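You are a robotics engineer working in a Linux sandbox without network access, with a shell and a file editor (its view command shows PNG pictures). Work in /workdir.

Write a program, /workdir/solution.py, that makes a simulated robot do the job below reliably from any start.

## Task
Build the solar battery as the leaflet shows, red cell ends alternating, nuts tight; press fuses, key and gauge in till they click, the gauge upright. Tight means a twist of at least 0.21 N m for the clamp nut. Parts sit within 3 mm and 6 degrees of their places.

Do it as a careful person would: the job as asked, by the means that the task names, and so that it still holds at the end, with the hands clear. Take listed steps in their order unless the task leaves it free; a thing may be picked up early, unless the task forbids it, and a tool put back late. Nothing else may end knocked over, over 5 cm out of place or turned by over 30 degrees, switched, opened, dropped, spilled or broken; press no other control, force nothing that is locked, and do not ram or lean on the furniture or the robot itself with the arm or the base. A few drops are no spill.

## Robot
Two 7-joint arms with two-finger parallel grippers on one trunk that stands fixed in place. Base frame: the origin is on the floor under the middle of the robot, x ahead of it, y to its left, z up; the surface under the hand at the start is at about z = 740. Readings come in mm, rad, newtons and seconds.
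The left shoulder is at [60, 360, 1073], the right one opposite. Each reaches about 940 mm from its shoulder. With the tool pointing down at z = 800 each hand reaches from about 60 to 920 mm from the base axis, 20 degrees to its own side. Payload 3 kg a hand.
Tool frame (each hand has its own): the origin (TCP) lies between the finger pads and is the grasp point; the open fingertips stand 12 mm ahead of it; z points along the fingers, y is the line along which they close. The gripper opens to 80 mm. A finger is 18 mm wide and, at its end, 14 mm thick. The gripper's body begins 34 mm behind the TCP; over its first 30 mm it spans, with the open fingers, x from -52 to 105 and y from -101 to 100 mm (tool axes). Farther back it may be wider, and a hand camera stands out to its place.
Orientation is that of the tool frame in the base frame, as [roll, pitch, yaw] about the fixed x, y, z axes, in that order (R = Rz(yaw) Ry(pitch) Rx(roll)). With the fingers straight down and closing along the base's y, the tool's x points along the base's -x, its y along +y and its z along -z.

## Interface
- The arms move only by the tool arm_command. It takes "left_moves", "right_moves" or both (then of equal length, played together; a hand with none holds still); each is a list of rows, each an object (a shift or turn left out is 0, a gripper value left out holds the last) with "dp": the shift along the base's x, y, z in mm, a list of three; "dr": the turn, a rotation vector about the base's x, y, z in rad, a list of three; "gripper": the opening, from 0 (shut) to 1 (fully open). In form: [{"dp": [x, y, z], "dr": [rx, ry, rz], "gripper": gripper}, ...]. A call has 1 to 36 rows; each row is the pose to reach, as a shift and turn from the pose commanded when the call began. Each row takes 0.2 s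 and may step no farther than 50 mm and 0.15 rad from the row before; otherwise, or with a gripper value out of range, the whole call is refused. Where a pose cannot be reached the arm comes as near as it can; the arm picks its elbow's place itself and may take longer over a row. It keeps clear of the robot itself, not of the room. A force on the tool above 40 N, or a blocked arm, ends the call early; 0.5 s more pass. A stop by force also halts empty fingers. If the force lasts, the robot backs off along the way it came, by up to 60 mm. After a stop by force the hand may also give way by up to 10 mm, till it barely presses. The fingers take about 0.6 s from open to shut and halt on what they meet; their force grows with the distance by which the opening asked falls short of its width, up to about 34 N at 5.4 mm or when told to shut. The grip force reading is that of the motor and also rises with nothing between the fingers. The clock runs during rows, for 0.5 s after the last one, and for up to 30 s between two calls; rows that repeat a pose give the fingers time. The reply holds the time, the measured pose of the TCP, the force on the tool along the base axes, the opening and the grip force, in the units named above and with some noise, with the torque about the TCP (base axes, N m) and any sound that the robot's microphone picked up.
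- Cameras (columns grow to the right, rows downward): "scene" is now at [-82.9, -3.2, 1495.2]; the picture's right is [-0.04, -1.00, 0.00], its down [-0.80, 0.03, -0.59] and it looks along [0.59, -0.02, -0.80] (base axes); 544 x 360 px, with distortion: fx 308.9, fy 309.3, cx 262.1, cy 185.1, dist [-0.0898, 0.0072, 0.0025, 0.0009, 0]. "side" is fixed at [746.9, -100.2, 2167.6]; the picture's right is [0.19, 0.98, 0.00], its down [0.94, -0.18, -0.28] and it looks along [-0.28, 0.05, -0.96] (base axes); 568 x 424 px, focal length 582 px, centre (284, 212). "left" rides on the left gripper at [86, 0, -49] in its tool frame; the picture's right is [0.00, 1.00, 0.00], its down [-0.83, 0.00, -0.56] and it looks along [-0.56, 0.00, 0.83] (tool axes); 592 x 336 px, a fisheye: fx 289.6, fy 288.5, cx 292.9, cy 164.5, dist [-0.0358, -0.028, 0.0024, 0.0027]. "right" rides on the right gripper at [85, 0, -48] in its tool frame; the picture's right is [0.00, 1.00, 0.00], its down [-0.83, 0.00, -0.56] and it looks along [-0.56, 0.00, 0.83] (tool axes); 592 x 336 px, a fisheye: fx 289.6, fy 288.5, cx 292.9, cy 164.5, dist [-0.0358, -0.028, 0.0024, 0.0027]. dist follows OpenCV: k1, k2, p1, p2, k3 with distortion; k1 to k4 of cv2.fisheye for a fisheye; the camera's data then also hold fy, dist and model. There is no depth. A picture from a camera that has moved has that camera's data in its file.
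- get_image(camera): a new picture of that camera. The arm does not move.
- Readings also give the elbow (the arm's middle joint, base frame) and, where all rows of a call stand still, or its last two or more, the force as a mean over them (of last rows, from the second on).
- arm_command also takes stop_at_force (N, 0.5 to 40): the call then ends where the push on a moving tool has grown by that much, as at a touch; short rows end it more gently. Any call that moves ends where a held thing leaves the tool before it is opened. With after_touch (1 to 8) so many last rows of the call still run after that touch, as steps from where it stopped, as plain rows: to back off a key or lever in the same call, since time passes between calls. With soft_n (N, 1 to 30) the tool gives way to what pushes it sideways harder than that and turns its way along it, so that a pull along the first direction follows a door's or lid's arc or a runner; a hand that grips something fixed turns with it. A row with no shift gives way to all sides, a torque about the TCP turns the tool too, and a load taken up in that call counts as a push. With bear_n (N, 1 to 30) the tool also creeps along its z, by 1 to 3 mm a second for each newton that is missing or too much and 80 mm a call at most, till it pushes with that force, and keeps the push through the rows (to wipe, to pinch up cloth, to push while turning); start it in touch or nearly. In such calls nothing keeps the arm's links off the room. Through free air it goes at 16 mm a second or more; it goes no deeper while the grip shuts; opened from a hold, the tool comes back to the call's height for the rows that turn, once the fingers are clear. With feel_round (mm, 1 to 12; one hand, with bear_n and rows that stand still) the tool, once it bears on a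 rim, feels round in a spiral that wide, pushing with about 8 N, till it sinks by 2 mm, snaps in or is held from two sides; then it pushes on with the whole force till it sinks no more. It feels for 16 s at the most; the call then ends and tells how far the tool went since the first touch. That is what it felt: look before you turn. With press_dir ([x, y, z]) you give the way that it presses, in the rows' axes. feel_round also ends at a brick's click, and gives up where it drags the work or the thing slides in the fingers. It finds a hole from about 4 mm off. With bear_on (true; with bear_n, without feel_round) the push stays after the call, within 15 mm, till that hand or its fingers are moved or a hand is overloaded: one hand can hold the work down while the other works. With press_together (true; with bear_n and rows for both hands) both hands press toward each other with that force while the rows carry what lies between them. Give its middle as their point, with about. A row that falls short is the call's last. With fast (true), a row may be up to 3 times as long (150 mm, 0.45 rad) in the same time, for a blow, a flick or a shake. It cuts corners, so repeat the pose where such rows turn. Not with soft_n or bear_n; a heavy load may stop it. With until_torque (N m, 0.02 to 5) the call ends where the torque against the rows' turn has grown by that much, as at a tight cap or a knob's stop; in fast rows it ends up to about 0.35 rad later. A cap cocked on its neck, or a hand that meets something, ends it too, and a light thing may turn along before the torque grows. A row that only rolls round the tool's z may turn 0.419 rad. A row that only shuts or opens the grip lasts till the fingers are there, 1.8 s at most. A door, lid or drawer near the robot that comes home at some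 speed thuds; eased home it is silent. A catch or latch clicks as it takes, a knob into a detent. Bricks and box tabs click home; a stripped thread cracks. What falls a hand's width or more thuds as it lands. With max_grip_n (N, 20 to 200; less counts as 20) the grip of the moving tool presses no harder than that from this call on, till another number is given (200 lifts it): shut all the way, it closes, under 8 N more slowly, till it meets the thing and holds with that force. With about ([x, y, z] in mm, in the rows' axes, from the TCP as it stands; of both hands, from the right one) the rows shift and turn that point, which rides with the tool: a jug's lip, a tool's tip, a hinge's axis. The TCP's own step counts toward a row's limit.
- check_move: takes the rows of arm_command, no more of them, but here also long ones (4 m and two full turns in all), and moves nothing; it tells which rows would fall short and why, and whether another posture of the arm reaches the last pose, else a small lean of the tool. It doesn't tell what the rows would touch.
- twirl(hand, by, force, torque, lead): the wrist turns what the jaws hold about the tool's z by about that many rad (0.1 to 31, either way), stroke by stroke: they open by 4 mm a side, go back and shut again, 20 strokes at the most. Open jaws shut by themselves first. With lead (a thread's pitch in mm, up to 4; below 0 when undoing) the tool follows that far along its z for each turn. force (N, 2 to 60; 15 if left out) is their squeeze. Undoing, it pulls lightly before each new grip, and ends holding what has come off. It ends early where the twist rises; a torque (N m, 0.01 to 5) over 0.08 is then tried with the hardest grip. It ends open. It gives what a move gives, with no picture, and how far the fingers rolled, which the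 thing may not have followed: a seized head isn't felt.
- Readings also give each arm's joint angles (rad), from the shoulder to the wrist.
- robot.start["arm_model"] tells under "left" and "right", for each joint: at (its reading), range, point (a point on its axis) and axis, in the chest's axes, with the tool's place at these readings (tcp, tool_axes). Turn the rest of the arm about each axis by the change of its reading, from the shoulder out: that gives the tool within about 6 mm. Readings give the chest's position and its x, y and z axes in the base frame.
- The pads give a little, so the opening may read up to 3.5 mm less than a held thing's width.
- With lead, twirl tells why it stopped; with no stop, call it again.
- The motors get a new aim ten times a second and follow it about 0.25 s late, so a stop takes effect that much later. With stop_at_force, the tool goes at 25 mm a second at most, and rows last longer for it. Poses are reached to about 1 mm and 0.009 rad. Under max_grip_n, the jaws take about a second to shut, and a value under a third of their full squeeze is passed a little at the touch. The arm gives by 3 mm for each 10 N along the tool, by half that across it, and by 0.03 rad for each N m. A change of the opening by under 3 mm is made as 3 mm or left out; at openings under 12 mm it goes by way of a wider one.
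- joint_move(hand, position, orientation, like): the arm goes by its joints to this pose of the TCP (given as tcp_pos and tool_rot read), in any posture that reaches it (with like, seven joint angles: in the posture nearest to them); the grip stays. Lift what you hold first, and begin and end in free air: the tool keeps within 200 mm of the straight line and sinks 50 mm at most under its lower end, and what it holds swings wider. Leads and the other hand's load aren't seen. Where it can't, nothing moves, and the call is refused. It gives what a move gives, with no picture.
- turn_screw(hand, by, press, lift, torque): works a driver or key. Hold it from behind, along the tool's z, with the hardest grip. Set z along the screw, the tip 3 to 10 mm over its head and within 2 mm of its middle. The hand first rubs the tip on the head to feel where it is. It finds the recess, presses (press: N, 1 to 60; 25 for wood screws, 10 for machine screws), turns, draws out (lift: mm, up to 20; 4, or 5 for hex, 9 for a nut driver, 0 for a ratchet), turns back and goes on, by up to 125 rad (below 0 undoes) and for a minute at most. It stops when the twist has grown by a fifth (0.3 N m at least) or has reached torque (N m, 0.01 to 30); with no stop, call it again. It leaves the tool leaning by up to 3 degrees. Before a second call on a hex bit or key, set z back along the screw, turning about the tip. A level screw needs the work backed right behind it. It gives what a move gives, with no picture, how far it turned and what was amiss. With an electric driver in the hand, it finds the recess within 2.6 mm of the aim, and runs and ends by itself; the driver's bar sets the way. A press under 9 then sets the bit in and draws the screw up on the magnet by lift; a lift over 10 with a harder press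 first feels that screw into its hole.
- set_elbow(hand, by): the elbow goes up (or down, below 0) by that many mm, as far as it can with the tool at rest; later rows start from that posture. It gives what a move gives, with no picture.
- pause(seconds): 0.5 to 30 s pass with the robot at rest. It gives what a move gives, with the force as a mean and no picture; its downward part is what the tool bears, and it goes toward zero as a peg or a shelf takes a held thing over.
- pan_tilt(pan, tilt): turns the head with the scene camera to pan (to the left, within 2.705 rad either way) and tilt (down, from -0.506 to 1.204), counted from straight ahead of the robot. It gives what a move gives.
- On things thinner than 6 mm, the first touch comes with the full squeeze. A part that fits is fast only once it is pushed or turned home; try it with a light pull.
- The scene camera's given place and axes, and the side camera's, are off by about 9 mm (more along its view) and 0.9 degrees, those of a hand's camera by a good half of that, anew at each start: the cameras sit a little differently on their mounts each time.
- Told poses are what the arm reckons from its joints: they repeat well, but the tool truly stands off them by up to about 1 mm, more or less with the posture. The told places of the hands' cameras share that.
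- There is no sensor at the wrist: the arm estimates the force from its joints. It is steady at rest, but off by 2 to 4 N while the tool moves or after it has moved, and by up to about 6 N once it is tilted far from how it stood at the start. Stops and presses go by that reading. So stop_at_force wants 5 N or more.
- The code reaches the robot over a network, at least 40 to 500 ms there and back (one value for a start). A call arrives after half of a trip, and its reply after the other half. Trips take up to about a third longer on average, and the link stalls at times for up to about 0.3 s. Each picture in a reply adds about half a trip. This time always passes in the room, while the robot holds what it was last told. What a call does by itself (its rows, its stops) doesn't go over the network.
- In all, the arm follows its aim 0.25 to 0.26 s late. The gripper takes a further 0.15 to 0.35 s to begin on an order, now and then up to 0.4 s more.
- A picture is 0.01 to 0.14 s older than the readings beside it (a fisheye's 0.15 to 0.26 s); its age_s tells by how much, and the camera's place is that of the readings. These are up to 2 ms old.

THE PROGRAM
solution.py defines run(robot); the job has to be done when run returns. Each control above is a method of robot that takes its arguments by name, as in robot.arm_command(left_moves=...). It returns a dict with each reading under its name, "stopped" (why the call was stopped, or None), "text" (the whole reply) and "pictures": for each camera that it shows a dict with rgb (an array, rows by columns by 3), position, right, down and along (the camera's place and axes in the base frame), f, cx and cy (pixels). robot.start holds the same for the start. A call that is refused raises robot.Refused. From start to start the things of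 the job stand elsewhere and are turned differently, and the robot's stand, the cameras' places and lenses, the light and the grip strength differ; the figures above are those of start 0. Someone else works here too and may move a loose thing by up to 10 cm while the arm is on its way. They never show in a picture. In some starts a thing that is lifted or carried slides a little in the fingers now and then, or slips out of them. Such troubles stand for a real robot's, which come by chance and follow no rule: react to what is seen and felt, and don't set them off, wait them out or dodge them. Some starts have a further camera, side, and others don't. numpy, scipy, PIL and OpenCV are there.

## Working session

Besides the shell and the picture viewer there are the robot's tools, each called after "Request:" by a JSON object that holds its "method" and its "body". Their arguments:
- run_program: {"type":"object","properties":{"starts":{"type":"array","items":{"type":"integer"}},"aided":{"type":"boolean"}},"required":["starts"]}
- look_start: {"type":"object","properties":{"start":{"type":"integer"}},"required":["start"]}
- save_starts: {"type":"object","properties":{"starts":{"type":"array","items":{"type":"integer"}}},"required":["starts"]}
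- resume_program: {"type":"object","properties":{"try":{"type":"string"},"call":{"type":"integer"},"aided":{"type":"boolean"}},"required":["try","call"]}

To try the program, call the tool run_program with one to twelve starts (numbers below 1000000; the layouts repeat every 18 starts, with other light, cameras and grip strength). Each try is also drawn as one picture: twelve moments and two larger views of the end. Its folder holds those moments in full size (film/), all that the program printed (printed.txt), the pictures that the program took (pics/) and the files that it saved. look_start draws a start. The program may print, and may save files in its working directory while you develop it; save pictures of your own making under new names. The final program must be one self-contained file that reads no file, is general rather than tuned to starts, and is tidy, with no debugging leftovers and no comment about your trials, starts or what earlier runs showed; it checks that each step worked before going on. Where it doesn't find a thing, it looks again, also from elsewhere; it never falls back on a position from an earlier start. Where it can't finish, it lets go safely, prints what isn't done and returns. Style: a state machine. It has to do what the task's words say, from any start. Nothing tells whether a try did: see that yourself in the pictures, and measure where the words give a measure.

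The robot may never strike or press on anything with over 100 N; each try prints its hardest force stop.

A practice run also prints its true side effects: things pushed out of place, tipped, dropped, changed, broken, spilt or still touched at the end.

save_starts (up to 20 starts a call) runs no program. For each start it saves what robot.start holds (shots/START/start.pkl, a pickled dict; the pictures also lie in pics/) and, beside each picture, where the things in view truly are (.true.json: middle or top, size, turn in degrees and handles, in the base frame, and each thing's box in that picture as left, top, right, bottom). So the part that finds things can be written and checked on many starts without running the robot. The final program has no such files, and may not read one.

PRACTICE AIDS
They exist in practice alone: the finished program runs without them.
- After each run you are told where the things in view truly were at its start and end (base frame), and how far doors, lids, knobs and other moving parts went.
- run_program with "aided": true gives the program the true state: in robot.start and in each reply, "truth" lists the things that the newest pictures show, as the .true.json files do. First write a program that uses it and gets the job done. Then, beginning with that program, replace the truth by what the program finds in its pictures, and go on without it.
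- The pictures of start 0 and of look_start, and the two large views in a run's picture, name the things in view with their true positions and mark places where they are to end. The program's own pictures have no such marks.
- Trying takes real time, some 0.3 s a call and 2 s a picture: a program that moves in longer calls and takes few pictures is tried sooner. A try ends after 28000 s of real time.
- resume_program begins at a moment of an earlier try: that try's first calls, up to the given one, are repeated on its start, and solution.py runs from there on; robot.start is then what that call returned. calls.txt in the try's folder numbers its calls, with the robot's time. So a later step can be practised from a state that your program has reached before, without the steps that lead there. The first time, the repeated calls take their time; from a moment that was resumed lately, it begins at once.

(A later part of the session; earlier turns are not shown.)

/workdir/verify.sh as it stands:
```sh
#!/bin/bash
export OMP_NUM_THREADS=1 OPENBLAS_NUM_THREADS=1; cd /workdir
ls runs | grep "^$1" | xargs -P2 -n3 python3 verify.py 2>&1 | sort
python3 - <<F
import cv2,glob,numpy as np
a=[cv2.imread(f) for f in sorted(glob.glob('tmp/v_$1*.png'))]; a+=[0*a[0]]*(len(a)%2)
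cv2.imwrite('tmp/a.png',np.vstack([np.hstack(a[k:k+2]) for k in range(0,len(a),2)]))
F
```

Request:
{"method": "run_program", "body": {"starts": [166,167,168,169,170,171,172,173,174,175,176,177]}}

```text
start 166: the program ran to its end; ended at 1583 s after 650 calls; force stops 0; side effects: none; picture: runs/049_start166/film.png
truly, at the start (base frame, mm): battery cell middle [756.0, 428.0, 798.0], turned 35.0 degrees; battery cell middle [664.0, 361.0, 798.0], turned -102.0 degrees; battery cell middle [655.0, 420.0, 798.0], turned -60.0 degrees; battery cell middle [715.0, 654.0, 798.0], turned -124.0 degrees; insulating plate middle [517.0, 508.0, 782.0], turned -105.0 degrees; copper link middle [510.0, -32.0, 749.0], turned -12.0 degrees; insulating plate middle [505.0, 464.0, 782.0], turned -105.0 degrees; copper link middle [496.0, -98.0, 749.0], turned 135.0 degrees; insulating plate middle [493.0, 421.0, 782.0], turned -105.0 degrees; copper link middle [505.0, -223.0, 749.0], turned 176.0 degrees; red terminal middle [489.0, -321.0, 761.0], turned 5.0 degrees; black terminal middle [365.0, 50.0, 761.0], turned -173.0 degrees; pressure plate middle [449.0, 139.0, 746.0], turned -94.0 degrees; clamp nut middle [608.0, -299.0, 748.0], turned 180.0 degrees; clamp nut middle [432.0, -105.0, 748.0], turned 103.0 degrees; red fuse middle [560.0, -142.0, 744.0], turned 44.0 degrees
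truly, at the end (base frame, mm): battery cell middle [620.0, 128.0, 806.0], turned -90.0 degrees; battery cell middle [620.0, 173.0, 806.0], turned 90.0 degrees; battery cell middle [621.0, 216.0, 806.0], turned -90.0 degrees; battery cell middle [620.0, 84.0, 806.0], turned 90.0 degrees; insulating plate middle [620.0, 150.0, 785.0], turned 90.0 degrees; copper link middle [635.0, 106.0, 865.0], turned -90.0 degrees; insulating plate middle [620.0, 194.0, 785.0], turned 90.0 degrees; copper link middle [635.0, 194.0, 865.0], turned 90.0 degrees; insulating plate middle [620.0, 106.0, 785.0], turned -90.0 degrees; copper link middle [605.0, 150.0, 865.0], turned -90.0 degrees; red terminal middle [606.0, 216.0, 877.0], turned 6.0 degrees; black terminal middle [606.0, 83.0, 877.0], turned -173.0 degrees; pressure plate middle [620.0, 150.0, 881.0], turned -90.0 degrees; clamp nut middle [620.0, 40.0, 896.0], turned 146.0 degrees; clamp nut middle [620.0, 260.0, 896.0], turned 70.0 degrees; red fuse middle [540.0, 248.0, 777.0], turned 90.0 degrees
red fuse: in place and clicked
blue fuse: in place and clicked
yellow fuse: in place and clicked
key: in place and clicked
gauge: in place and clicked
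insulating plate: in place
insulating plate: in place
insulating plate: in place
cell: in place
cell: in place
cell: in place
cell: in place
link: in place
link: in place
link: in place
red terminal: in place
black terminal: in place
pressure plate: in place
nut: in place and tight
nut: in place and tight
the battery is built

start 167: the program ran to its end; ended at 1376 s after 641 calls; force stops 0; side effects: none; picture: runs/049_start167/film.png
truly, at the start (base frame, mm): battery cell middle [566.0, 379.0, 798.0], turned -122.0 degrees; battery cell middle [358.0, 354.0, 798.0], turned 60.0 degrees; battery cell middle [723.0, 554.0, 798.0], turned -124.0 degrees; battery cell middle [502.0, 548.0, 798.0], turned -58.0 degrees; insulating plate middle [449.0, 448.0, 782.0], turned -81.0 degrees; copper link middle [445.0, -217.0, 749.0], turned 111.0 degrees; insulating plate middle [455.0, 404.0, 782.0], turned -81.0 degrees; copper link middle [516.0, -324.0, 749.0], turned 128.0 degrees; insulating plate middle [462.0, 359.0, 782.0], turned -81.0 degrees; copper link middle [516.0, -133.0, 749.0], turned -130.0 degrees; red terminal middle [640.0, 103.0, 761.0], turned -24.0 degrees; black terminal middle [528.0, -70.0, 761.0], turned -39.0 degrees; pressure plate middle [361.0, 139.0, 746.0], turned -102.0 degrees; clamp nut middle [333.0, -139.0, 748.0], turned -84.0 degrees; clamp nut middle [672.0, -201.0, 748.0], turned -23.0 degrees; red fuse middle [460.0, -65.0, 744.0], turned -31.0 degrees
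truly, at the end (base frame, mm): battery cell middle [569.0, 216.0, 806.0], turned -90.0 degrees; battery cell middle [570.0, 84.0, 806.0], turned 90.0 degrees; battery cell middle [569.0, 129.0, 806.0], turned -90.0 degrees; battery cell middle [569.0, 173.0, 806.0], turned 90.0 degrees; insulating plate middle [570.0, 194.0, 785.0], turned -90.0 degrees; copper link middle [584.0, 106.0, 865.0], turned 89.0 degrees; insulating plate middle [569.0, 150.0, 785.0], turned 90.0 degrees; copper link middle [555.0, 151.0, 865.0], turned 90.0 degrees; insulating plate middle [569.0, 106.0, 785.0], turned 90.0 degrees; copper link middle [585.0, 194.0, 865.0], turned -90.0 degrees; red terminal middle [555.0, 216.0, 877.0], turned 66.0 degrees; black terminal middle [555.0, 84.0, 877.0], turned -39.0 degrees; pressure plate middle [570.0, 150.0, 881.0], turned -90.0 degrees; clamp nut middle [570.0, 260.0, 896.0], turned -117.0 degrees; clamp nut middle [569.0, 40.0, 896.0], turned -55.0 degrees; red fuse middle [490.0, 248.0, 777.0], turned -90.0 degrees
red fuse: in place and clicked
blue fuse: in place and clicked
yellow fuse: in place and clicked
key: in place and clicked
gauge: in place and clicked
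insulating plate: in place
insulating plate: in place
insulating plate: in place
cell: in place
cell: in place
cell: in place
cell: in place
link: in place
link: in place
link: in place
red terminal: in place
black terminal: in place
pressure plate: in place
nut: in place and tight
nut: in place and tight
the battery is built

start 168: the program ran to its end; ended at 1520 s after 625 calls; force stops 0; side effects: none; picture: runs/049_start168/film.png
truly, at the start (base frame, mm): battery cell middle [651.0, 71.0, 798.0], turned -156.0 degrees; battery cell middle [437.0, 364.0, 798.0], turned 81.0 degrees; battery cell middle [405.0, 275.0, 798.0], turned 102.0 degrees; battery cell middle [623.0, 389.0, 798.0], turned 168.0 degrees; insulating plate middle [606.0, 290.0, 782.0], turned -112.0 degrees; copper link middle [354.0, -357.0, 749.0], turned 179.0 degrees; insulating plate middle [589.0, 248.0, 782.0], turned -112.0 degrees; copper link middle [523.0, -262.0, 749.0], turned 23.0 degrees; insulating plate middle [572.0, 207.0, 782.0], turned -112.0 degrees; copper link middle [792.0, -249.0, 749.0], turned -177.0 degrees; red terminal middle [580.0, -417.0, 761.0], turned 65.0 degrees; black terminal middle [456.0, -358.0, 761.0], turned -145.0 degrees; pressure plate middle [388.0, 42.0, 746.0], turned -95.0 degrees; clamp nut middle [372.0, -300.0, 748.0], turned 51.0 degrees; clamp nut middle [714.0, -432.0, 748.0], turned -66.0 degrees; red fuse middle [522.0, -355.0, 744.0], turned 69.0 degrees
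truly, at the end (base frame, mm): battery cell middle [569.0, 67.0, 806.0], turned -90.0 degrees; battery cell middle [569.0, -21.0, 806.0], turned -90.0 degrees; battery cell middle [569.0, -66.0, 806.0], turned 90.0 degrees; battery cell middle [569.0, 23.0, 806.0], turned 90.0 degrees; insulating plate middle [569.0, -44.0, 785.0], turned 89.0 degrees; copper link middle [555.0, 2.0, 865.0], turned -90.0 degrees; insulating plate middle [569.0, 1.0, 785.0], turned -90.0 degrees; copper link middle [585.0, 44.0, 865.0], turned 90.0 degrees; insulating plate middle [570.0, 44.0, 785.0], turned -90.0 degrees; copper link middle [584.0, -43.0, 865.0], turned -90.0 degrees; red terminal middle [555.0, 67.0, 877.0], turned 65.0 degrees; black terminal middle [555.0, -65.0, 877.0], turned -145.0 degrees; pressure plate middle [570.0, 0.0, 881.0], turned -90.0 degrees; clamp nut middle [569.0, -110.0, 896.0], turned 21.0 degrees; clamp nut middle [569.0, 110.0, 896.0], turned -158.0 degrees; red fuse middle [489.0, 98.0, 777.0], turned -90.0 degrees
red fuse: in place and clicked
blue fuse: in place and clicked
yellow fuse: the pressure plate is not where it was
yellow fuse: in place and clicked
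key: in place and clicked
gauge: in place and clicked
insulating plate: in place
insulating plate: in place
insulating plate: in place
cell: in place
cell: in place
cell: in place
cell: in place
link: in place
link: in place
link: in place
red terminal: in place
black terminal: in place
pressure plate: in place
nut: in place and tight
nut: in place and tight
the battery is built

start 169: the program ran to its end; ended at 1368 s after 621 calls; force stops 0; side effects: none; picture: runs/049_start169/film.png
truly, at the start (base frame, mm): battery cell middle [623.0, 106.0, 798.0], turned 167.0 degrees; battery cell middle [298.0, 224.0, 798.0], turned -26.0 degrees; battery cell middle [461.0, 492.0, 798.0], turned -63.0 degrees; battery cell middle [509.0, 204.0, 798.0], turned -51.0 degrees; insulating plate middle [393.0, 286.0, 782.0], turned -85.0 degrees; copper link middle [672.0, -250.0, 749.0], turned 61.0 degrees; insulating plate middle [397.0, 241.0, 782.0], turned -85.0 degrees; copper link middle [447.0, -199.0, 749.0], turned -28.0 degrees; insulating plate middle [402.0, 196.0, 782.0], turned -85.0 degrees; copper link middle [488.0, -266.0, 749.0], turned 59.0 degrees; red terminal middle [626.0, -208.0, 761.0], turned -93.0 degrees; black terminal middle [357.0, -294.0, 761.0], turned 37.0 degrees; pressure plate middle [285.0, 35.0, 746.0], turned -90.0 degrees; clamp nut middle [402.0, -351.0, 748.0], turned -158.0 degrees; clamp nut middle [462.0, -408.0, 748.0], turned 114.0 degrees; red fuse middle [307.0, -143.0, 744.0], turned -88.0 degrees
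truly, at the end (base frame, mm): battery cell middle [519.0, 21.0, 806.0], turned 90.0 degrees; battery cell middle [519.0, -67.0, 806.0], turned 90.0 degrees; battery cell middle [519.0, -22.0, 806.0], turned -90.0 degrees; battery cell middle [520.0, 66.0, 806.0], turned -90.0 degrees; insulating plate middle [519.0, 43.0, 785.0], turned -90.0 degrees; insulating plate middle [520.0, 0.0, 785.0], turned 90.0 degrees; copper link middle [505.0, 0.0, 865.0], turned -90.0 degrees; insulating plate middle [520.0, -44.0, 785.0], turned -90.0 degrees; copper link middle [535.0, 44.0, 865.0], turned 90.0 degrees; red terminal middle [505.0, 66.0, 877.0], turned -93.0 degrees; black terminal middle [504.0, -66.0, 877.0], turned -174.0 degrees; pressure plate middle [520.0, 0.0, 881.0], turned -90.0 degrees; clamp nut middle [519.0, -110.0, 896.0], turned 171.0 degrees; clamp nut middle [520.0, 110.0, 896.0], turned 83.0 degrees; red fuse middle [440.0, 98.0, 777.0], turned 90.0 degrees; blue fuse middle [440.0, 51.0, 777.0], turned 90.0 degrees
red fuse: in place and clicked
blue fuse: in place and clicked
yellow fuse: in place and clicked
key: in place and clicked
gauge: in place and clicked
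insulating plate: in place
insulating plate: in place
insulating plate: in place
cell: in place
cell: in place
cell: in place
cell: in place
link: in place
link: in place
link: in place
red terminal: in place
black terminal: in place
pressure plate: in place
nut: in place and tight
nut: in place and tight
the battery is built

start 170: the program ran to its end; ended at 1504 s after 651 calls; force stops 0; side effects: none; picture: runs/049_start170/film.png
truly, at the start (base frame, mm): battery cell middle [679.0, 59.0, 798.0], turned -175.0 degrees; battery cell middle [552.0, 315.0, 798.0], turned 86.0 degrees; battery cell middle [326.0, 391.0, 798.0], turned 67.0 degrees; battery cell middle [638.0, 536.0, 798.0], turned -97.0 degrees; insulating plate middle [416.0, 481.0, 782.0], turned -80.0 degrees; copper link middle [431.0, -67.0, 749.0], turned -107.0 degrees; insulating plate middle [424.0, 437.0, 782.0], turned -80.0 degrees; copper link middle [759.0, -161.0, 749.0], turned 126.0 degrees; insulating plate middle [432.0, 393.0, 782.0], turned -80.0 degrees; copper link middle [388.0, -284.0, 749.0], turned -132.0 degrees; red terminal middle [386.0, -30.0, 761.0], turned 26.0 degrees; black terminal middle [402.0, -212.0, 761.0], turned -10.0 degrees; pressure plate middle [345.0, 186.0, 746.0], turned -93.0 degrees; clamp nut middle [336.0, -33.0, 748.0], turned -94.0 degrees; clamp nut middle [434.0, -359.0, 748.0], turned 120.0 degrees; red fuse middle [449.0, -289.0, 744.0], turned -96.0 degrees
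truly, at the end (base frame, mm): battery cell middle [568.0, 171.0, 806.0], turned 90.0 degrees; battery cell middle [568.0, 128.0, 806.0], turned -90.0 degrees; battery cell middle [568.0, 83.0, 806.0], turned 90.0 degrees; battery cell middle [568.0, 216.0, 806.0], turned -91.0 degrees; insulating plate middle [568.0, 194.0, 785.0], turned -90.0 degrees; copper link middle [584.0, 193.0, 865.0], turned -90.0 degrees; insulating plate middle [568.0, 149.0, 785.0], turned 90.0 degrees; copper link middle [584.0, 105.0, 865.0], turned 91.0 degrees; insulating plate middle [569.0, 105.0, 785.0], turned 90.0 degrees; copper link middle [554.0, 150.0, 865.0], turned -90.0 degrees; red terminal middle [554.0, 216.0, 877.0], turned 27.0 degrees; black terminal middle [554.0, 83.0, 877.0], turned -10.0 degrees; pressure plate middle [568.0, 149.0, 881.0], turned -90.0 degrees; clamp nut middle [568.0, 260.0, 896.0], turned -142.0 degrees; clamp nut middle [568.0, 40.0, 896.0], turned 92.0 degrees; red fuse middle [488.0, 247.0, 777.0], turned 90.0 degrees
red fuse: in place and clicked
blue fuse: the blue fuse is not where it was
blue fuse: in place and clicked
yellow fuse: in place and clicked
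key: in place and clicked
gauge: in place and clicked
insulating plate: in place
insulating plate: in place
insulating plate: in place
cell: in place
cell: in place
cell: in place
cell: in place
link: in place
link: in place
link: in place
red terminal: in place
black terminal: in place
pressure plate: the left arm was stopped: stopped in row 6 (left hand): the held thing left the tool; the commanded pose is now the measured one
pressure plate: in place
nut: in place and tight
nut: in place and tight
the battery is built

start 171: the program ran to its end; ended at 1786 s after 723 calls; force stops 0; side effects: none; picture: runs/049_start171/film.png
truly, at the start (base frame, mm): battery cell middle [608.0, -76.0, 798.0], turned 9.0 degrees; battery cell middle [336.0, 361.0, 798.0], turned -165.0 degrees; battery cell middle [599.0, 82.0, 798.0], turned -7.0 degrees; battery cell middle [525.0, 212.0, 798.0], turned 170.0 degrees; insulating plate middle [421.0, 342.0, 782.0], turned -84.0 degrees; copper link middle [441.0, -490.0, 749.0], turned -52.0 degrees; insulating plate middle [426.0, 297.0, 782.0], turned -84.0 degrees; copper link middle [426.0, -257.0, 749.0], turned 11.0 degrees; insulating plate middle [431.0, 252.0, 782.0], turned -84.0 degrees; copper link middle [716.0, -266.0, 749.0], turned -172.0 degrees; red terminal middle [356.0, -163.0, 761.0], turned 130.0 degrees; black terminal middle [537.0, -435.0, 761.0], turned -102.0 degrees; pressure plate middle [336.0, 40.0, 746.0], turned 98.0 degrees; clamp nut middle [302.0, -412.0, 748.0], turned -148.0 degrees; clamp nut middle [409.0, -313.0, 748.0], turned -134.0 degrees; red fuse middle [289.0, -194.0, 744.0], turned 144.0 degrees
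truly, at the end (base frame, mm): battery cell middle [519.0, 22.0, 806.0], turned 90.0 degrees; battery cell middle [520.0, -66.0, 806.0], turned 90.0 degrees; battery cell middle [519.0, -22.0, 806.0], turned -90.0 degrees; battery cell middle [519.0, 66.0, 806.0], turned -90.0 degrees; insulating plate middle [520.0, -44.0, 785.0], turned 90.0 degrees; copper link middle [535.0, 45.0, 865.0], turned 90.0 degrees; insulating plate middle [519.0, 43.0, 785.0], turned -90.0 degrees; copper link middle [505.0, 1.0, 865.0], turned 90.0 degrees; insulating plate middle [519.0, 0.0, 785.0], turned 90.0 degrees; copper link middle [536.0, -43.0, 865.0], turned -90.0 degrees; red terminal middle [505.0, 65.0, 877.0], turned 130.0 degrees; black terminal middle [505.0, -65.0, 877.0], turned -102.0 degrees; pressure plate middle [520.0, 0.0, 881.0], turned -90.0 degrees; clamp nut middle [520.0, -110.0, 896.0], turned -166.0 degrees; clamp nut middle [520.0, 110.0, 896.0], turned -168.0 degrees; red fuse middle [440.0, 98.0, 777.0], turned -90.0 degrees
red fuse: the red fuse is not where it was
red fuse: in place and clicked
blue fuse: in place and clicked
yellow fuse: the yellow fuse is not where it was
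yellow fuse: in place and clicked
key: in place and clicked
gauge: in place and clicked
insulating plate: in place
insulating plate: in place
insulating plate: in place
cell: in place
cell: in place
cell: in place
cell: in place
link: in place
link: in place
link: in place
red terminal: in place
black terminal: in place
pressure plate: in place
nut: in place and tight
nut: in place and tight
the battery is built

start 172: the program ran to its end; ended at 1436 s after 629 calls; force stops 0; side effects: none; picture: runs/049_start172/film.png
truly, at the start (base frame, mm): battery cell middle [650.0, 549.0, 798.0], turned -26.0 degrees; battery cell middle [665.0, 361.0, 798.0], turned 132.0 degrees; battery cell middle [723.0, 464.0, 798.0], turned 150.0 degrees; battery cell middle [839.0, 475.0, 798.0], turned -43.0 degrees; insulating plate middle [492.0, 500.0, 782.0], turned -78.0 degrees; copper link middle [508.0, -69.0, 749.0], turned -6.0 degrees; insulating plate middle [502.0, 456.0, 782.0], turned -78.0 degrees; copper link middle [386.0, 15.0, 749.0], turned -117.0 degrees; insulating plate middle [511.0, 412.0, 782.0], turned -78.0 degrees; copper link middle [440.0, -292.0, 749.0], turned 159.0 degrees; red terminal middle [488.0, -174.0, 761.0], turned 116.0 degrees; black terminal middle [740.0, 137.0, 761.0], turned 134.0 degrees; pressure plate middle [401.0, 238.0, 746.0], turned 97.0 degrees; clamp nut middle [581.0, -302.0, 748.0], turned 87.0 degrees; clamp nut middle [835.0, -170.0, 748.0], turned 85.0 degrees; red fuse middle [459.0, -17.0, 744.0], turned 45.0 degrees
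truly, at the end (base frame, mm): battery cell middle [619.0, 217.0, 806.0], turned -90.0 degrees; battery cell middle [620.0, 84.0, 806.0], turned 90.0 degrees; battery cell middle [619.0, 173.0, 806.0], turned 90.0 degrees; battery cell middle [619.0, 129.0, 806.0], turned -90.0 degrees; insulating plate middle [619.0, 150.0, 785.0], turned 90.0 degrees; copper link middle [604.0, 150.0, 865.0], turned -90.0 degrees; insulating plate middle [620.0, 194.0, 785.0], turned 90.0 degrees; insulating plate middle [619.0, 107.0, 785.0], turned -90.0 degrees; copper link middle [635.0, 106.0, 865.0], turned 90.0 degrees; red terminal middle [605.0, 216.0, 877.0], turned 116.0 degrees; black terminal middle [605.0, 84.0, 877.0], turned 134.0 degrees; pressure plate middle [620.0, 150.0, 881.0], turned -90.0 degrees; clamp nut middle [620.0, 260.0, 896.0], turned 46.0 degrees; clamp nut middle [620.0, 40.0, 896.0], turned 54.0 degrees; red fuse middle [540.0, 248.0, 777.0], turned -90.0 degrees; blue fuse middle [540.0, 202.0, 777.0], turned 90.0 degrees
red fuse: in place and clicked
blue fuse: in place and clicked
yellow fuse: in place and clicked
key: in place and clicked
gauge: in place and clicked
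insulating plate: in place
insulating plate: the left arm was stopped: stopped in row 5 (left hand): the held thing left the tool; the commanded pose is now the measured one
insulating plate: in place
insulating plate: in place
cell: in place
cell: in place
cell: in place
cell: in place
link: in place
link: in place
link: in place
red terminal: in place
black terminal: in place
pressure plate: in place
nut: in place and tight
nut: in place and tight
the battery is built

start 173: the program ran to its end; ended at 1374 s after 656 calls; force stops 0; side effects: none; picture: runs/049_start173/film.png
truly, at the start (base frame, mm): battery cell middle [627.0, 479.0, 798.0], turned -175.0 degrees; battery cell middle [369.0, 360.0, 798.0], turned 148.0 degrees; battery cell middle [445.0, 627.0, 798.0], turned 154.0 degrees; battery cell middle [614.0, 328.0, 798.0], turned 85.0 degrees; insulating plate middle [463.0, 523.0, 782.0], turned -90.0 degrees; copper link middle [337.0, -48.0, 749.0], turned 18.0 degrees; insulating plate middle [463.0, 478.0, 782.0], turned -90.0 degrees; copper link middle [452.0, -186.0, 749.0], turned -44.0 degrees; insulating plate middle [463.0, 433.0, 782.0], turned -90.0 degrees; copper link middle [269.0, -251.0, 749.0], turned -90.0 degrees; red terminal middle [434.0, -26.0, 761.0], turned -93.0 degrees; black terminal middle [424.0, -121.0, 761.0], turned -151.0 degrees; pressure plate middle [342.0, 128.0, 746.0], turned 92.0 degrees; clamp nut middle [509.0, -292.0, 748.0], turned -163.0 degrees; clamp nut middle [572.0, -281.0, 748.0], turned -43.0 degrees; red fuse middle [342.0, -124.0, 744.0], turned 176.0 degrees
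truly, at the end (base frame, mm): battery cell middle [520.0, 128.0, 806.0], turned -90.0 degrees; battery cell middle [519.0, 83.0, 806.0], turned 90.0 degrees; battery cell middle [520.0, 172.0, 806.0], turned 90.0 degrees; battery cell middle [520.0, 216.0, 806.0], turned -90.0 degrees; insulating plate middle [520.0, 194.0, 785.0], turned -90.0 degrees; copper link middle [536.0, 194.0, 865.0], turned 90.0 degrees; insulating plate middle [519.0, 150.0, 785.0], turned -90.0 degrees; copper link middle [505.0, 150.0, 865.0], turned -90.0 degrees; insulating plate middle [520.0, 106.0, 785.0], turned -90.0 degrees; copper link middle [534.0, 105.0, 865.0], turned -91.0 degrees; red terminal middle [506.0, 216.0, 877.0], turned -93.0 degrees; black terminal middle [504.0, 83.0, 877.0], turned -152.0 degrees; pressure plate middle [519.0, 150.0, 881.0], turned -90.0 degrees; clamp nut middle [519.0, 40.0, 896.0], turned 167.0 degrees; clamp nut middle [520.0, 260.0, 896.0], turned -76.0 degrees; red fuse middle [440.0, 248.0, 777.0], turned 90.0 degrees
red fuse: in place and clicked
blue fuse: in place and clicked
yellow fuse: in place and clicked
key: in place and clicked
gauge: in place and clicked
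insulating plate: in place
insulating plate: in place
insulating plate: in place
cell: in place
cell: in place
cell: in place
cell: in place
link: in place
link: in place
link: in place
red terminal: in place
black terminal: in place
pressure plate: in place
nut: in place and tight
nut: in place and tight
the battery is built

start 174: the program ran to its end; ended at 1345 s after 642 calls; force stops 0; side effects: none; picture: runs/049_start174/film.png
truly, at the start (base frame, mm): battery cell middle [634.0, 369.0, 798.0], turned -160.0 degrees; battery cell middle [376.0, 146.0, 798.0], turned 0.0 degrees; battery cell middle [609.0, 156.0, 798.0], turned 7.0 degrees; battery cell middle [614.0, 239.0, 798.0], turned 59.0 degrees; insulating plate middle [467.0, 228.0, 782.0], turned -61.0 degrees; copper link middle [461.0, -295.0, 749.0], turned -97.0 degrees; insulating plate middle [488.0, 189.0, 782.0], turned -61.0 degrees; copper link middle [755.0, -41.0, 749.0], turned 78.0 degrees; insulating plate middle [510.0, 149.0, 782.0], turned -61.0 degrees; copper link middle [531.0, -228.0, 749.0], turned 29.0 degrees; red terminal middle [530.0, -276.0, 761.0], turned -95.0 degrees; black terminal middle [509.0, -508.0, 761.0], turned -67.0 degrees; pressure plate middle [415.0, -89.0, 746.0], turned 83.0 degrees; clamp nut middle [615.0, -461.0, 748.0], turned 99.0 degrees; clamp nut middle [426.0, -439.0, 748.0], turned 164.0 degrees; red fuse middle [518.0, -344.0, 744.0], turned -113.0 degrees
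truly, at the end (base frame, mm): battery cell middle [620.0, -72.0, 806.0], turned -90.0 degrees; battery cell middle [619.0, -29.0, 806.0], turned 90.0 degrees; battery cell middle [619.0, -117.0, 806.0], turned 90.0 degrees; battery cell middle [619.0, 16.0, 806.0], turned -90.0 degrees; insulating plate middle [619.0, -94.0, 785.0], turned -90.0 degrees; copper link middle [605.0, -51.0, 865.0], turned -89.0 degrees; insulating plate middle [619.0, -7.0, 785.0], turned -90.0 degrees; copper link middle [635.0, -95.0, 865.0], turned 90.0 degrees; insulating plate middle [619.0, -51.0, 785.0], turned -90.0 degrees; copper link middle [635.0, -6.0, 865.0], turned 90.0 degrees; red terminal middle [605.0, 16.0, 877.0], turned -95.0 degrees; black terminal middle [605.0, -117.0, 877.0], turned -67.0 degrees; pressure plate middle [620.0, -50.0, 881.0], turned -90.0 degrees; clamp nut middle [620.0, 60.0, 896.0], turned 77.0 degrees; clamp nut middle [619.0, -160.0, 896.0], turned 138.0 degrees; red fuse middle [540.0, 48.0, 777.0], turned 90.0 degrees
red fuse: the red fuse is not where it was
red fuse: in place and clicked
blue fuse: in place and clicked
yellow fuse: in place and clicked
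key: in place and clicked
gauge: in place and clicked
insulating plate: in place
insulating plate: in place
insulating plate: in place
cell: in place
cell: in place
cell: in place
cell: in place
link: in place
link: in place
link: in place
red terminal: in place
black terminal: in place
pressure plate: in place
nut: in place and tight
nut: in place and tight
the battery is built

start 175: the program ran to its end; ended at 1468 s after 689 calls; force stops 0; side effects: none; picture: runs/049_start175/film.png
truly, at the start (base frame, mm): battery cell middle [560.0, 222.0, 798.0], turned 113.0 degrees; battery cell middle [376.0, 405.0, 798.0], turned 155.0 degrees; battery cell middle [501.0, 355.0, 798.0], turned 25.0 degrees; battery cell middle [643.0, 363.0, 798.0], turned 105.0 degrees; insulating plate middle [347.0, 311.0, 782.0], turned -66.0 degrees; copper link middle [328.0, -323.0, 749.0], turned -110.0 degrees; insulating plate middle [365.0, 270.0, 782.0], turned -66.0 degrees; copper link middle [267.0, -163.0, 749.0], turned 90.0 degrees; insulating plate middle [384.0, 229.0, 782.0], turned -66.0 degrees; copper link middle [357.0, -234.0, 749.0], turned 62.0 degrees; red terminal middle [695.0, -294.0, 761.0], turned -21.0 degrees; black terminal middle [489.0, -287.0, 761.0], turned 34.0 degrees; pressure plate middle [314.0, 17.0, 746.0], turned -81.0 degrees; clamp nut middle [759.0, -190.0, 748.0], turned -68.0 degrees; clamp nut middle [342.0, -400.0, 748.0], turned 93.0 degrees; red fuse middle [477.0, -186.0, 744.0], turned 90.0 degrees
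truly, at the end (base frame, mm): battery cell middle [519.0, 22.0, 806.0], turned 90.0 degrees; battery cell middle [519.0, -22.0, 806.0], turned -90.0 degrees; battery cell middle [520.0, -66.0, 806.0], turned 90.0 degrees; battery cell middle [520.0, 66.0, 806.0], turned -90.0 degrees; insulating plate middle [520.0, -44.0, 785.0], turned -90.0 degrees; copper link middle [535.0, -43.0, 865.0], turned -90.0 degrees; insulating plate middle [519.0, 0.0, 785.0], turned -90.0 degrees; copper link middle [534.0, 43.0, 865.0], turned 90.0 degrees; insulating plate middle [520.0, 44.0, 785.0], turned -90.0 degrees; copper link middle [504.0, 1.0, 865.0], turned 90.0 degrees; red terminal middle [505.0, 66.0, 877.0], turned -21.0 degrees; black terminal middle [504.0, -66.0, 877.0], turned 34.0 degrees; pressure plate middle [521.0, 0.0, 881.0], turned -90.0 degrees; clamp nut middle [520.0, -110.0, 896.0], turned -97.0 degrees; clamp nut middle [520.0, 110.0, 896.0], turned 81.0 degrees; red fuse middle [440.0, 98.0, 777.0], turned -90.0 degrees
red fuse: in place and clicked
blue fuse: in place and clicked
yellow fuse: in place and clicked
key: in place and clicked
gauge: in place and clicked
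insulating plate: in place
insulating plate: in place
insulating plate: in place
cell: the left arm was stopped: stopped in row 6 (left hand): the held thing left the tool; the commanded pose is now the measured one
cell: in place
cell: in place
cell: in place
cell: the left arm was stopped: stopped in row 9 (left hand): the held thing left the tool; the commanded pose is now the measured one
cell: in place
link: in place
link: in place
link: in place
red terminal: in place
black terminal: in place
pressure plate: in place
nut: in place and tight
nut: in place and tight
the battery is built

start 176: the program ran to its end; ended at 1440 s after 692 calls; force stops 0; side effects: none; picture: runs/049_start176/film.png
truly, at the start (base frame, mm): battery cell middle [721.0, 144.0, 798.0], turned -21.0 degrees; battery cell middle [676.0, 328.0, 798.0], turned 146.0 degrees; battery cell middle [751.0, 418.0, 798.0], turned -63.0 degrees; battery cell middle [495.0, 467.0, 798.0], turned 59.0 degrees; insulating plate middle [495.0, 369.0, 782.0], turned -75.0 degrees; copper link middle [572.0, -187.0, 749.0], turned -149.0 degrees; insulating plate middle [507.0, 325.0, 782.0], turned -75.0 degrees; copper link middle [707.0, -317.0, 749.0], turned -26.0 degrees; insulating plate middle [519.0, 282.0, 782.0], turned -75.0 degrees; copper link middle [541.0, -98.0, 749.0], turned 113.0 degrees; red terminal middle [367.0, 98.0, 761.0], turned -91.0 degrees; black terminal middle [379.0, -325.0, 761.0], turned 152.0 degrees; pressure plate middle [427.0, 66.0, 746.0], turned -90.0 degrees; clamp nut middle [567.0, -251.0, 748.0], turned 23.0 degrees; clamp nut middle [470.0, -127.0, 748.0], turned 149.0 degrees; red fuse middle [517.0, -327.0, 744.0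], turned 175.0 degrees
truly, at the end (base frame, mm): battery cell middle [619.0, 78.0, 806.0], turned -90.0 degrees; battery cell middle [620.0, 122.0, 806.0], turned 90.0 degrees; battery cell middle [620.0, 166.0, 806.0], turned -90.0 degrees; battery cell middle [620.0, 33.0, 806.0], turned 90.0 degrees; insulating plate middle [620.0, 56.0, 785.0], turned -90.0 degrees; copper link middle [605.0, 101.0, 865.0], turned -90.0 degrees; insulating plate middle [620.0, 144.0, 785.0], turned 90.0 degrees; copper link middle [635.0, 56.0, 865.0], turned 90.0 degrees; insulating plate middle [620.0, 100.0, 785.0], turned -90.0 degrees; copper link middle [635.0, 144.0, 865.0], turned 90.0 degrees; red terminal middle [605.0, 166.0, 877.0], turned -92.0 degrees; black terminal middle [606.0, 34.0, 877.0], turned -31.0 degrees; pressure plate middle [620.0, 100.0, 881.0], turned -90.0 degrees; clamp nut middle [620.0, -10.0, 896.0], turned -9.0 degrees; clamp nut middle [620.0, 210.0, 896.0], turned 112.0 degrees; red fuse middle [540.0, 197.0, 777.0], turned 90.0 degrees
red fuse: in place and clicked
blue fuse: in place and clicked
yellow fuse: in place and clicked
key: in place and clicked
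gauge: in place and clicked
insulating plate: in place
insulating plate: in place
insulating plate: in place
cell: the left arm was stopped: stopped in row 6 (left hand): the held thing left the tool; the commanded pose is now the measured one
cell: in place
cell: in place
cell: in place
cell: in place
link: in place
link: in place
link: in place
red terminal: in place
black terminal: in place
pressure plate: in place
nut: in place and tight
nut: in place and tight
the battery is built

start 177: the program ran to its end; ended at 1483 s after 696 calls; force stops 0; side effects: none; picture: runs/049_start177/film.png
truly, at the start (base frame, mm): battery cell middle [461.0, 344.0, 798.0], turned 41.0 degrees; battery cell middle [413.0, 424.0, 798.0], turned 171.0 degrees; battery cell middle [650.0, 230.0, 798.0], turned -85.0 degrees; battery cell middle [573.0, 309.0, 798.0], turned -166.0 degrees; insulating plate middle [460.0, 215.0, 782.0], turned -84.0 degrees; copper link middle [308.0, -16.0, 749.0], turned -174.0 degrees; insulating plate middle [465.0, 171.0, 782.0], turned -84.0 degrees; copper link middle [609.0, -84.0, 749.0], turned 51.0 degrees; insulating plate middle [470.0, 126.0, 782.0], turned -84.0 degrees; copper link middle [677.0, -479.0, 749.0], turned 4.0 degrees; red terminal middle [279.0, -96.0, 761.0], turned -47.0 degrees; black terminal middle [335.0, -243.0, 761.0], turned 141.0 degrees; pressure plate middle [294.0, 180.0, 746.0], turned -80.0 degrees; clamp nut middle [334.0, -469.0, 748.0], turned 127.0 degrees; clamp nut middle [631.0, -212.0, 748.0], turned -143.0 degrees; red fuse middle [411.0, -264.0, 744.0], turned 47.0 degrees
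truly, at the end (base frame, mm): battery cell middle [519.0, -116.0, 806.0], turned 90.0 degrees; battery cell middle [520.0, -27.0, 806.0], turned 90.0 degrees; battery cell middle [519.0, -71.0, 806.0], turned -90.0 degrees; battery cell middle [520.0, 17.0, 806.0], turned -90.0 degrees; insulating plate middle [519.0, -50.0, 785.0], turned -90.0 degrees; copper link middle [535.0, -6.0, 865.0], turned -90.0 degrees; insulating plate middle [520.0, -6.0, 785.0], turned -90.0 degrees; copper link middle [534.0, -94.0, 865.0], turned 90.0 degrees; insulating plate middle [519.0, -94.0, 785.0], turned -90.0 degrees; copper link middle [505.0, -48.0, 865.0], turned 90.0 degrees; red terminal middle [505.0, 16.0, 877.0], turned -47.0 degrees; black terminal middle [505.0, -117.0, 877.0], turned -160.0 degrees; pressure plate middle [520.0, -51.0, 881.0], turned -91.0 degrees; clamp nut middle [519.0, -160.0, 896.0], turned 100.0 degrees; clamp nut middle [520.0, 60.0, 896.0], turned -168.0 degrees; red fuse middle [440.0, 48.0, 777.0], turned -90.0 degrees
red fuse: in place and clicked
blue fuse: in place and clicked
yellow fuse: the yellow fuse is not where it was
yellow fuse: in place and clicked
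key: in place and clicked
gauge: in place and clicked
insulating plate: in place
insulating plate: in place
insulating plate: in place
cell: in place
cell: in place
cell: in place
cell: in place
link: in place
link: in place
link: in place
red terminal: in place
black terminal: in place
pressure plate: the right arm was stopped: stopped in row 8 (right hand): the held thing left the tool; the commanded pose is now the measured one
pressure plate: in place
nut: in place and tight
nut: in place and tight
the battery is built
```

```bash
cd /workdir && export OMP_NUM_THREADS=1 OPENBLAS_NUM_THREADS=1; ./verify.sh 049 2>&1 | cut -c1-200; cp tmp/a.png tmp/v049.png; python3 verify2.py 049_start169 049_start172; cat verify2.py
```

```text
049_start166  red 0.5mm 1d q0.88 blue 0.7mm 1d q0.88 yellow 0.9mm 1d q0.91 key 1.0mm 2d q0.83 gauge 0.7mm 1d q0.87 dial 0d
049_start167  red 0.5mm 1d q0.84 blue 0.7mm 1d q0.85 yellow 0.8mm 1d q0.86 key 0.8mm 1d q0.77 gauge 0.8mm 1d q0.79 dial -1d
049_start168  red 0.8mm 1d q0.84 blue 0.2mm 1d q0.78 yellow 0.8mm 2d q0.80 key 0.7mm 2d q0.76 gauge 0.8mm 1d q0.80 dial -0d
049_start169  red 0.5mm 1d q0.81 blue 0.6mm 1d q0.87 yellow 0.3mm 1d q0.91 key 1.1mm 1d q0.81 gauge 0.9mm 0d q0.83 dial -1d
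049_start170  red 1.3mm 2d q0.84 blue 1.2mm 3d q0.68 yellow 1.3mm 3d q0.78 key 1.2mm 2d q0.65 gauge 1.0mm 0d q0.77 dial -1d
049_start171  red 0.8mm 2d q0.82 blue 0.8mm 1d q0.84 yellow 0.7mm 0d q0.81 key 1.1mm 3d q0.77 gauge 0.4mm 0d q0.81 dial -0d
049_start172  red 0.9mm 1d q0.80 blue 0.8mm 1d q0.81 yellow 0.7mm 1d q0.84 key 1.2mm 2d q0.77 gauge 1.6mm 2d q0.79 dial 0d
049_start173  red 1.1mm 1d q0.85 blue 0.7mm 1d q0.86 yellow 0.7mm 1d q0.85 key 1.3mm 1d q0.78 gauge 0.3mm 0d q0.80 dial -0d
049_start174  red 0.6mm 2d q0.86 blue 0.9mm 1d q0.85 yellow 1.1mm 2d q0.85 key 0.8mm 1d q0.81 gauge 0.2mm 1d q0.81 dial -2d
049_start175  red 0.4mm 1d q0.78 blue 0.4mm 1d q0.79 yellow 0.9mm 1d q0.84 key 1.0mm 1d q0.74 gauge 0.6mm 2d q0.75 dial -0d
049_start176  red 1.0mm 1d q0.86 blue 0.6mm 1d q0.84 yellow 0.5mm 0d q0.87 key 0.9mm 1d q0.80 gauge 0.2mm 1d q0.81 dial -1d
049_start177  red 0.3mm 1d q0.77 blue 0.5mm 1d q0.82 yellow 0.8mm 2d q0.86 key 1.5mm 1d q0.78 gauge 0.5mm 1d q0.81 dial 1d
049_start169 587 [0.68, 0.65, 0.71, 0.71, 0.57]
049_start172 540 [0.29, 0.52, 0.49, 0.33, 0.24]
"""verify2.py RUN...: top of the cells (links, terminals) in the last good view before the pressure plate, and the end"""
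from dev import *
import dev,json
dev.note=lambda *a:None
CAM=pose(CAMERA_PLACE,np.array([[0,1,0],[-math.cos(CAMERA_PITCH),0,-math.sin(CAMERA_PITCH)],CAMERA_AXIS]).T)
rows=[]
for d in sorted(sum((glob.glob(f'runs/{a}') for a in sys.argv[1:]),[])):
    L={'left':Lens(),'right':Lens()}; V=[]
    for f in sorted((f for f in glob.glob(d+'/pics/*t.json')),key=lambda f:int(os.path.basename(f).split('_')[0])):
        n,cam=os.path.basename(f)[:-5].split('_')
        if cam in L and int(n):
            p=json.load(open(f)); p['rgb']=np.ascontiguousarray(cv2.imread(f[:-5]+'.png')[...,::-1])
            tool=View(p,L[cam]).told@inv(CAM); v=View(p,L[cam],[(tool,80 if len(V)<20 else 50)]); v.n,v.cam,v.file=int(n),cam,f[:-5]+'.png'; V.append(v)
    first=next(k for k,v in enumerate(V) if v.cam=='left')
    own={'right':V[:first],'left':[v for v in V[first:first+10] if v.cam=='left']}
    T=[calibrate_on_case(L[c],own[c][-7:]) for c in own][0]; T[2,3]=TABLE_Z; T=fit(CASE,T,own['right']+own['left'],STANDING,reaches=(3,2,1.5))
    steps=leaflet_steps(); th=[Thing(s.shape,T@s.place) for s in steps]; case=Thing(CASE,T); txt=''
    late=[v for v in V[-60:] if length(v.eye-th[13].middle)<300 and v.inside(v.project(np.array([t.middle for t in th[12:17]])),15).all()]
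    def q(v,k): o=[case]+[x for x in th[:17] if x is not th[k]]; return judged(th[k].shape,th[k].T,[v],o).quality
    v=max(late,key=lambda v:min(q(v,k) for k in (12,13,14,15,16)))
    print(d[5:],v.n,[round(q(v,k),2) for k in range(12,17)],flush=True)
    px=v.project(np.array([t.middle for t in th[12:17]])).mean(0); im=cv2.imread(v.file)
    im=cv2.resize(cv2.getRectSubPix(im,(300,200),tuple(map(float,px))),(600,400),interpolation=cv2.INTER_CUBIC); cv2.putText(im,f'{d[5:]} {v.n}',(3,16),0,0.6,(0,255,255),1); rows.append(im)
rows+=[0*rows[0]]*(len(rows)%2); cv2.imwrite('tmp/a.png',np.vstack([np.hstack(rows[k:k+2]) for k in range(0,len(rows),2)]))
```

View /workdir/tmp/v049.png

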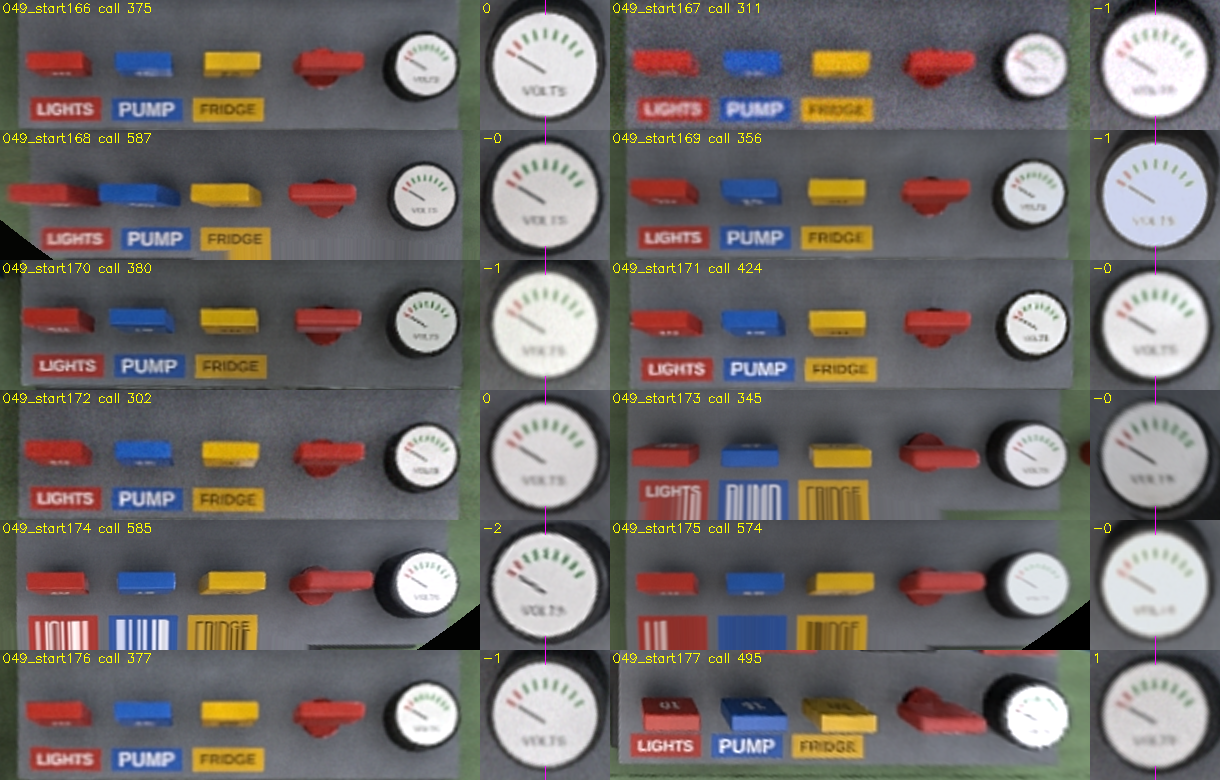

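View /workdir/tmp/a.png

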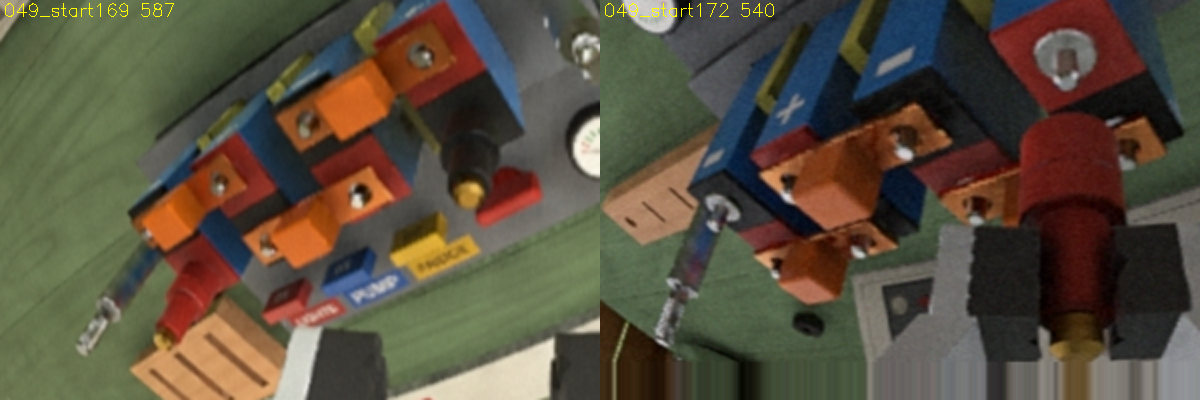

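View /workdir/runs/049_start172/film.png

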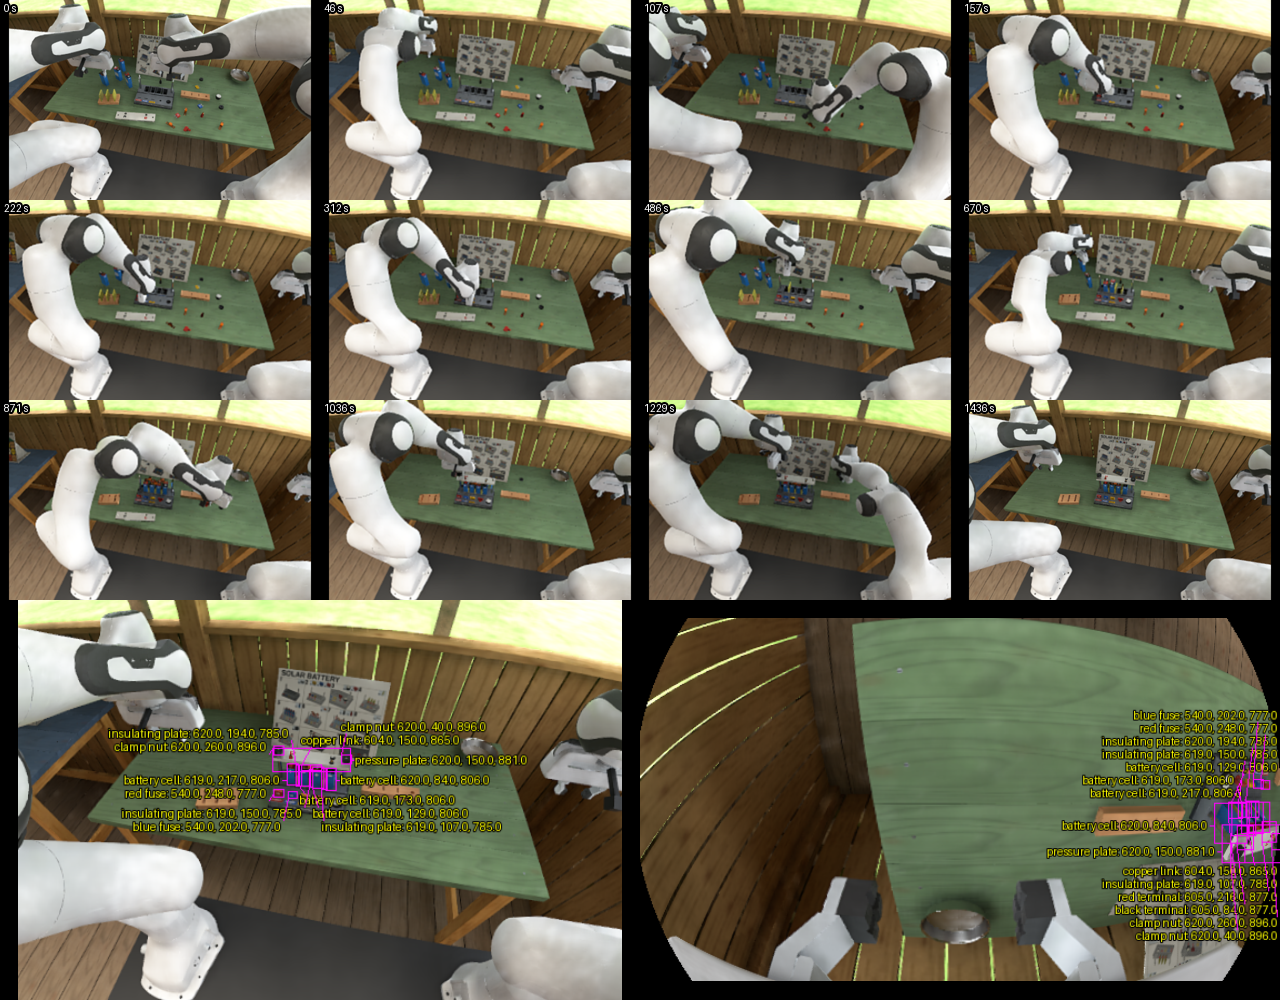

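```bash
cd /workdir && cmp solution.py old/solution_run049.py
```

```text
(no output)
```

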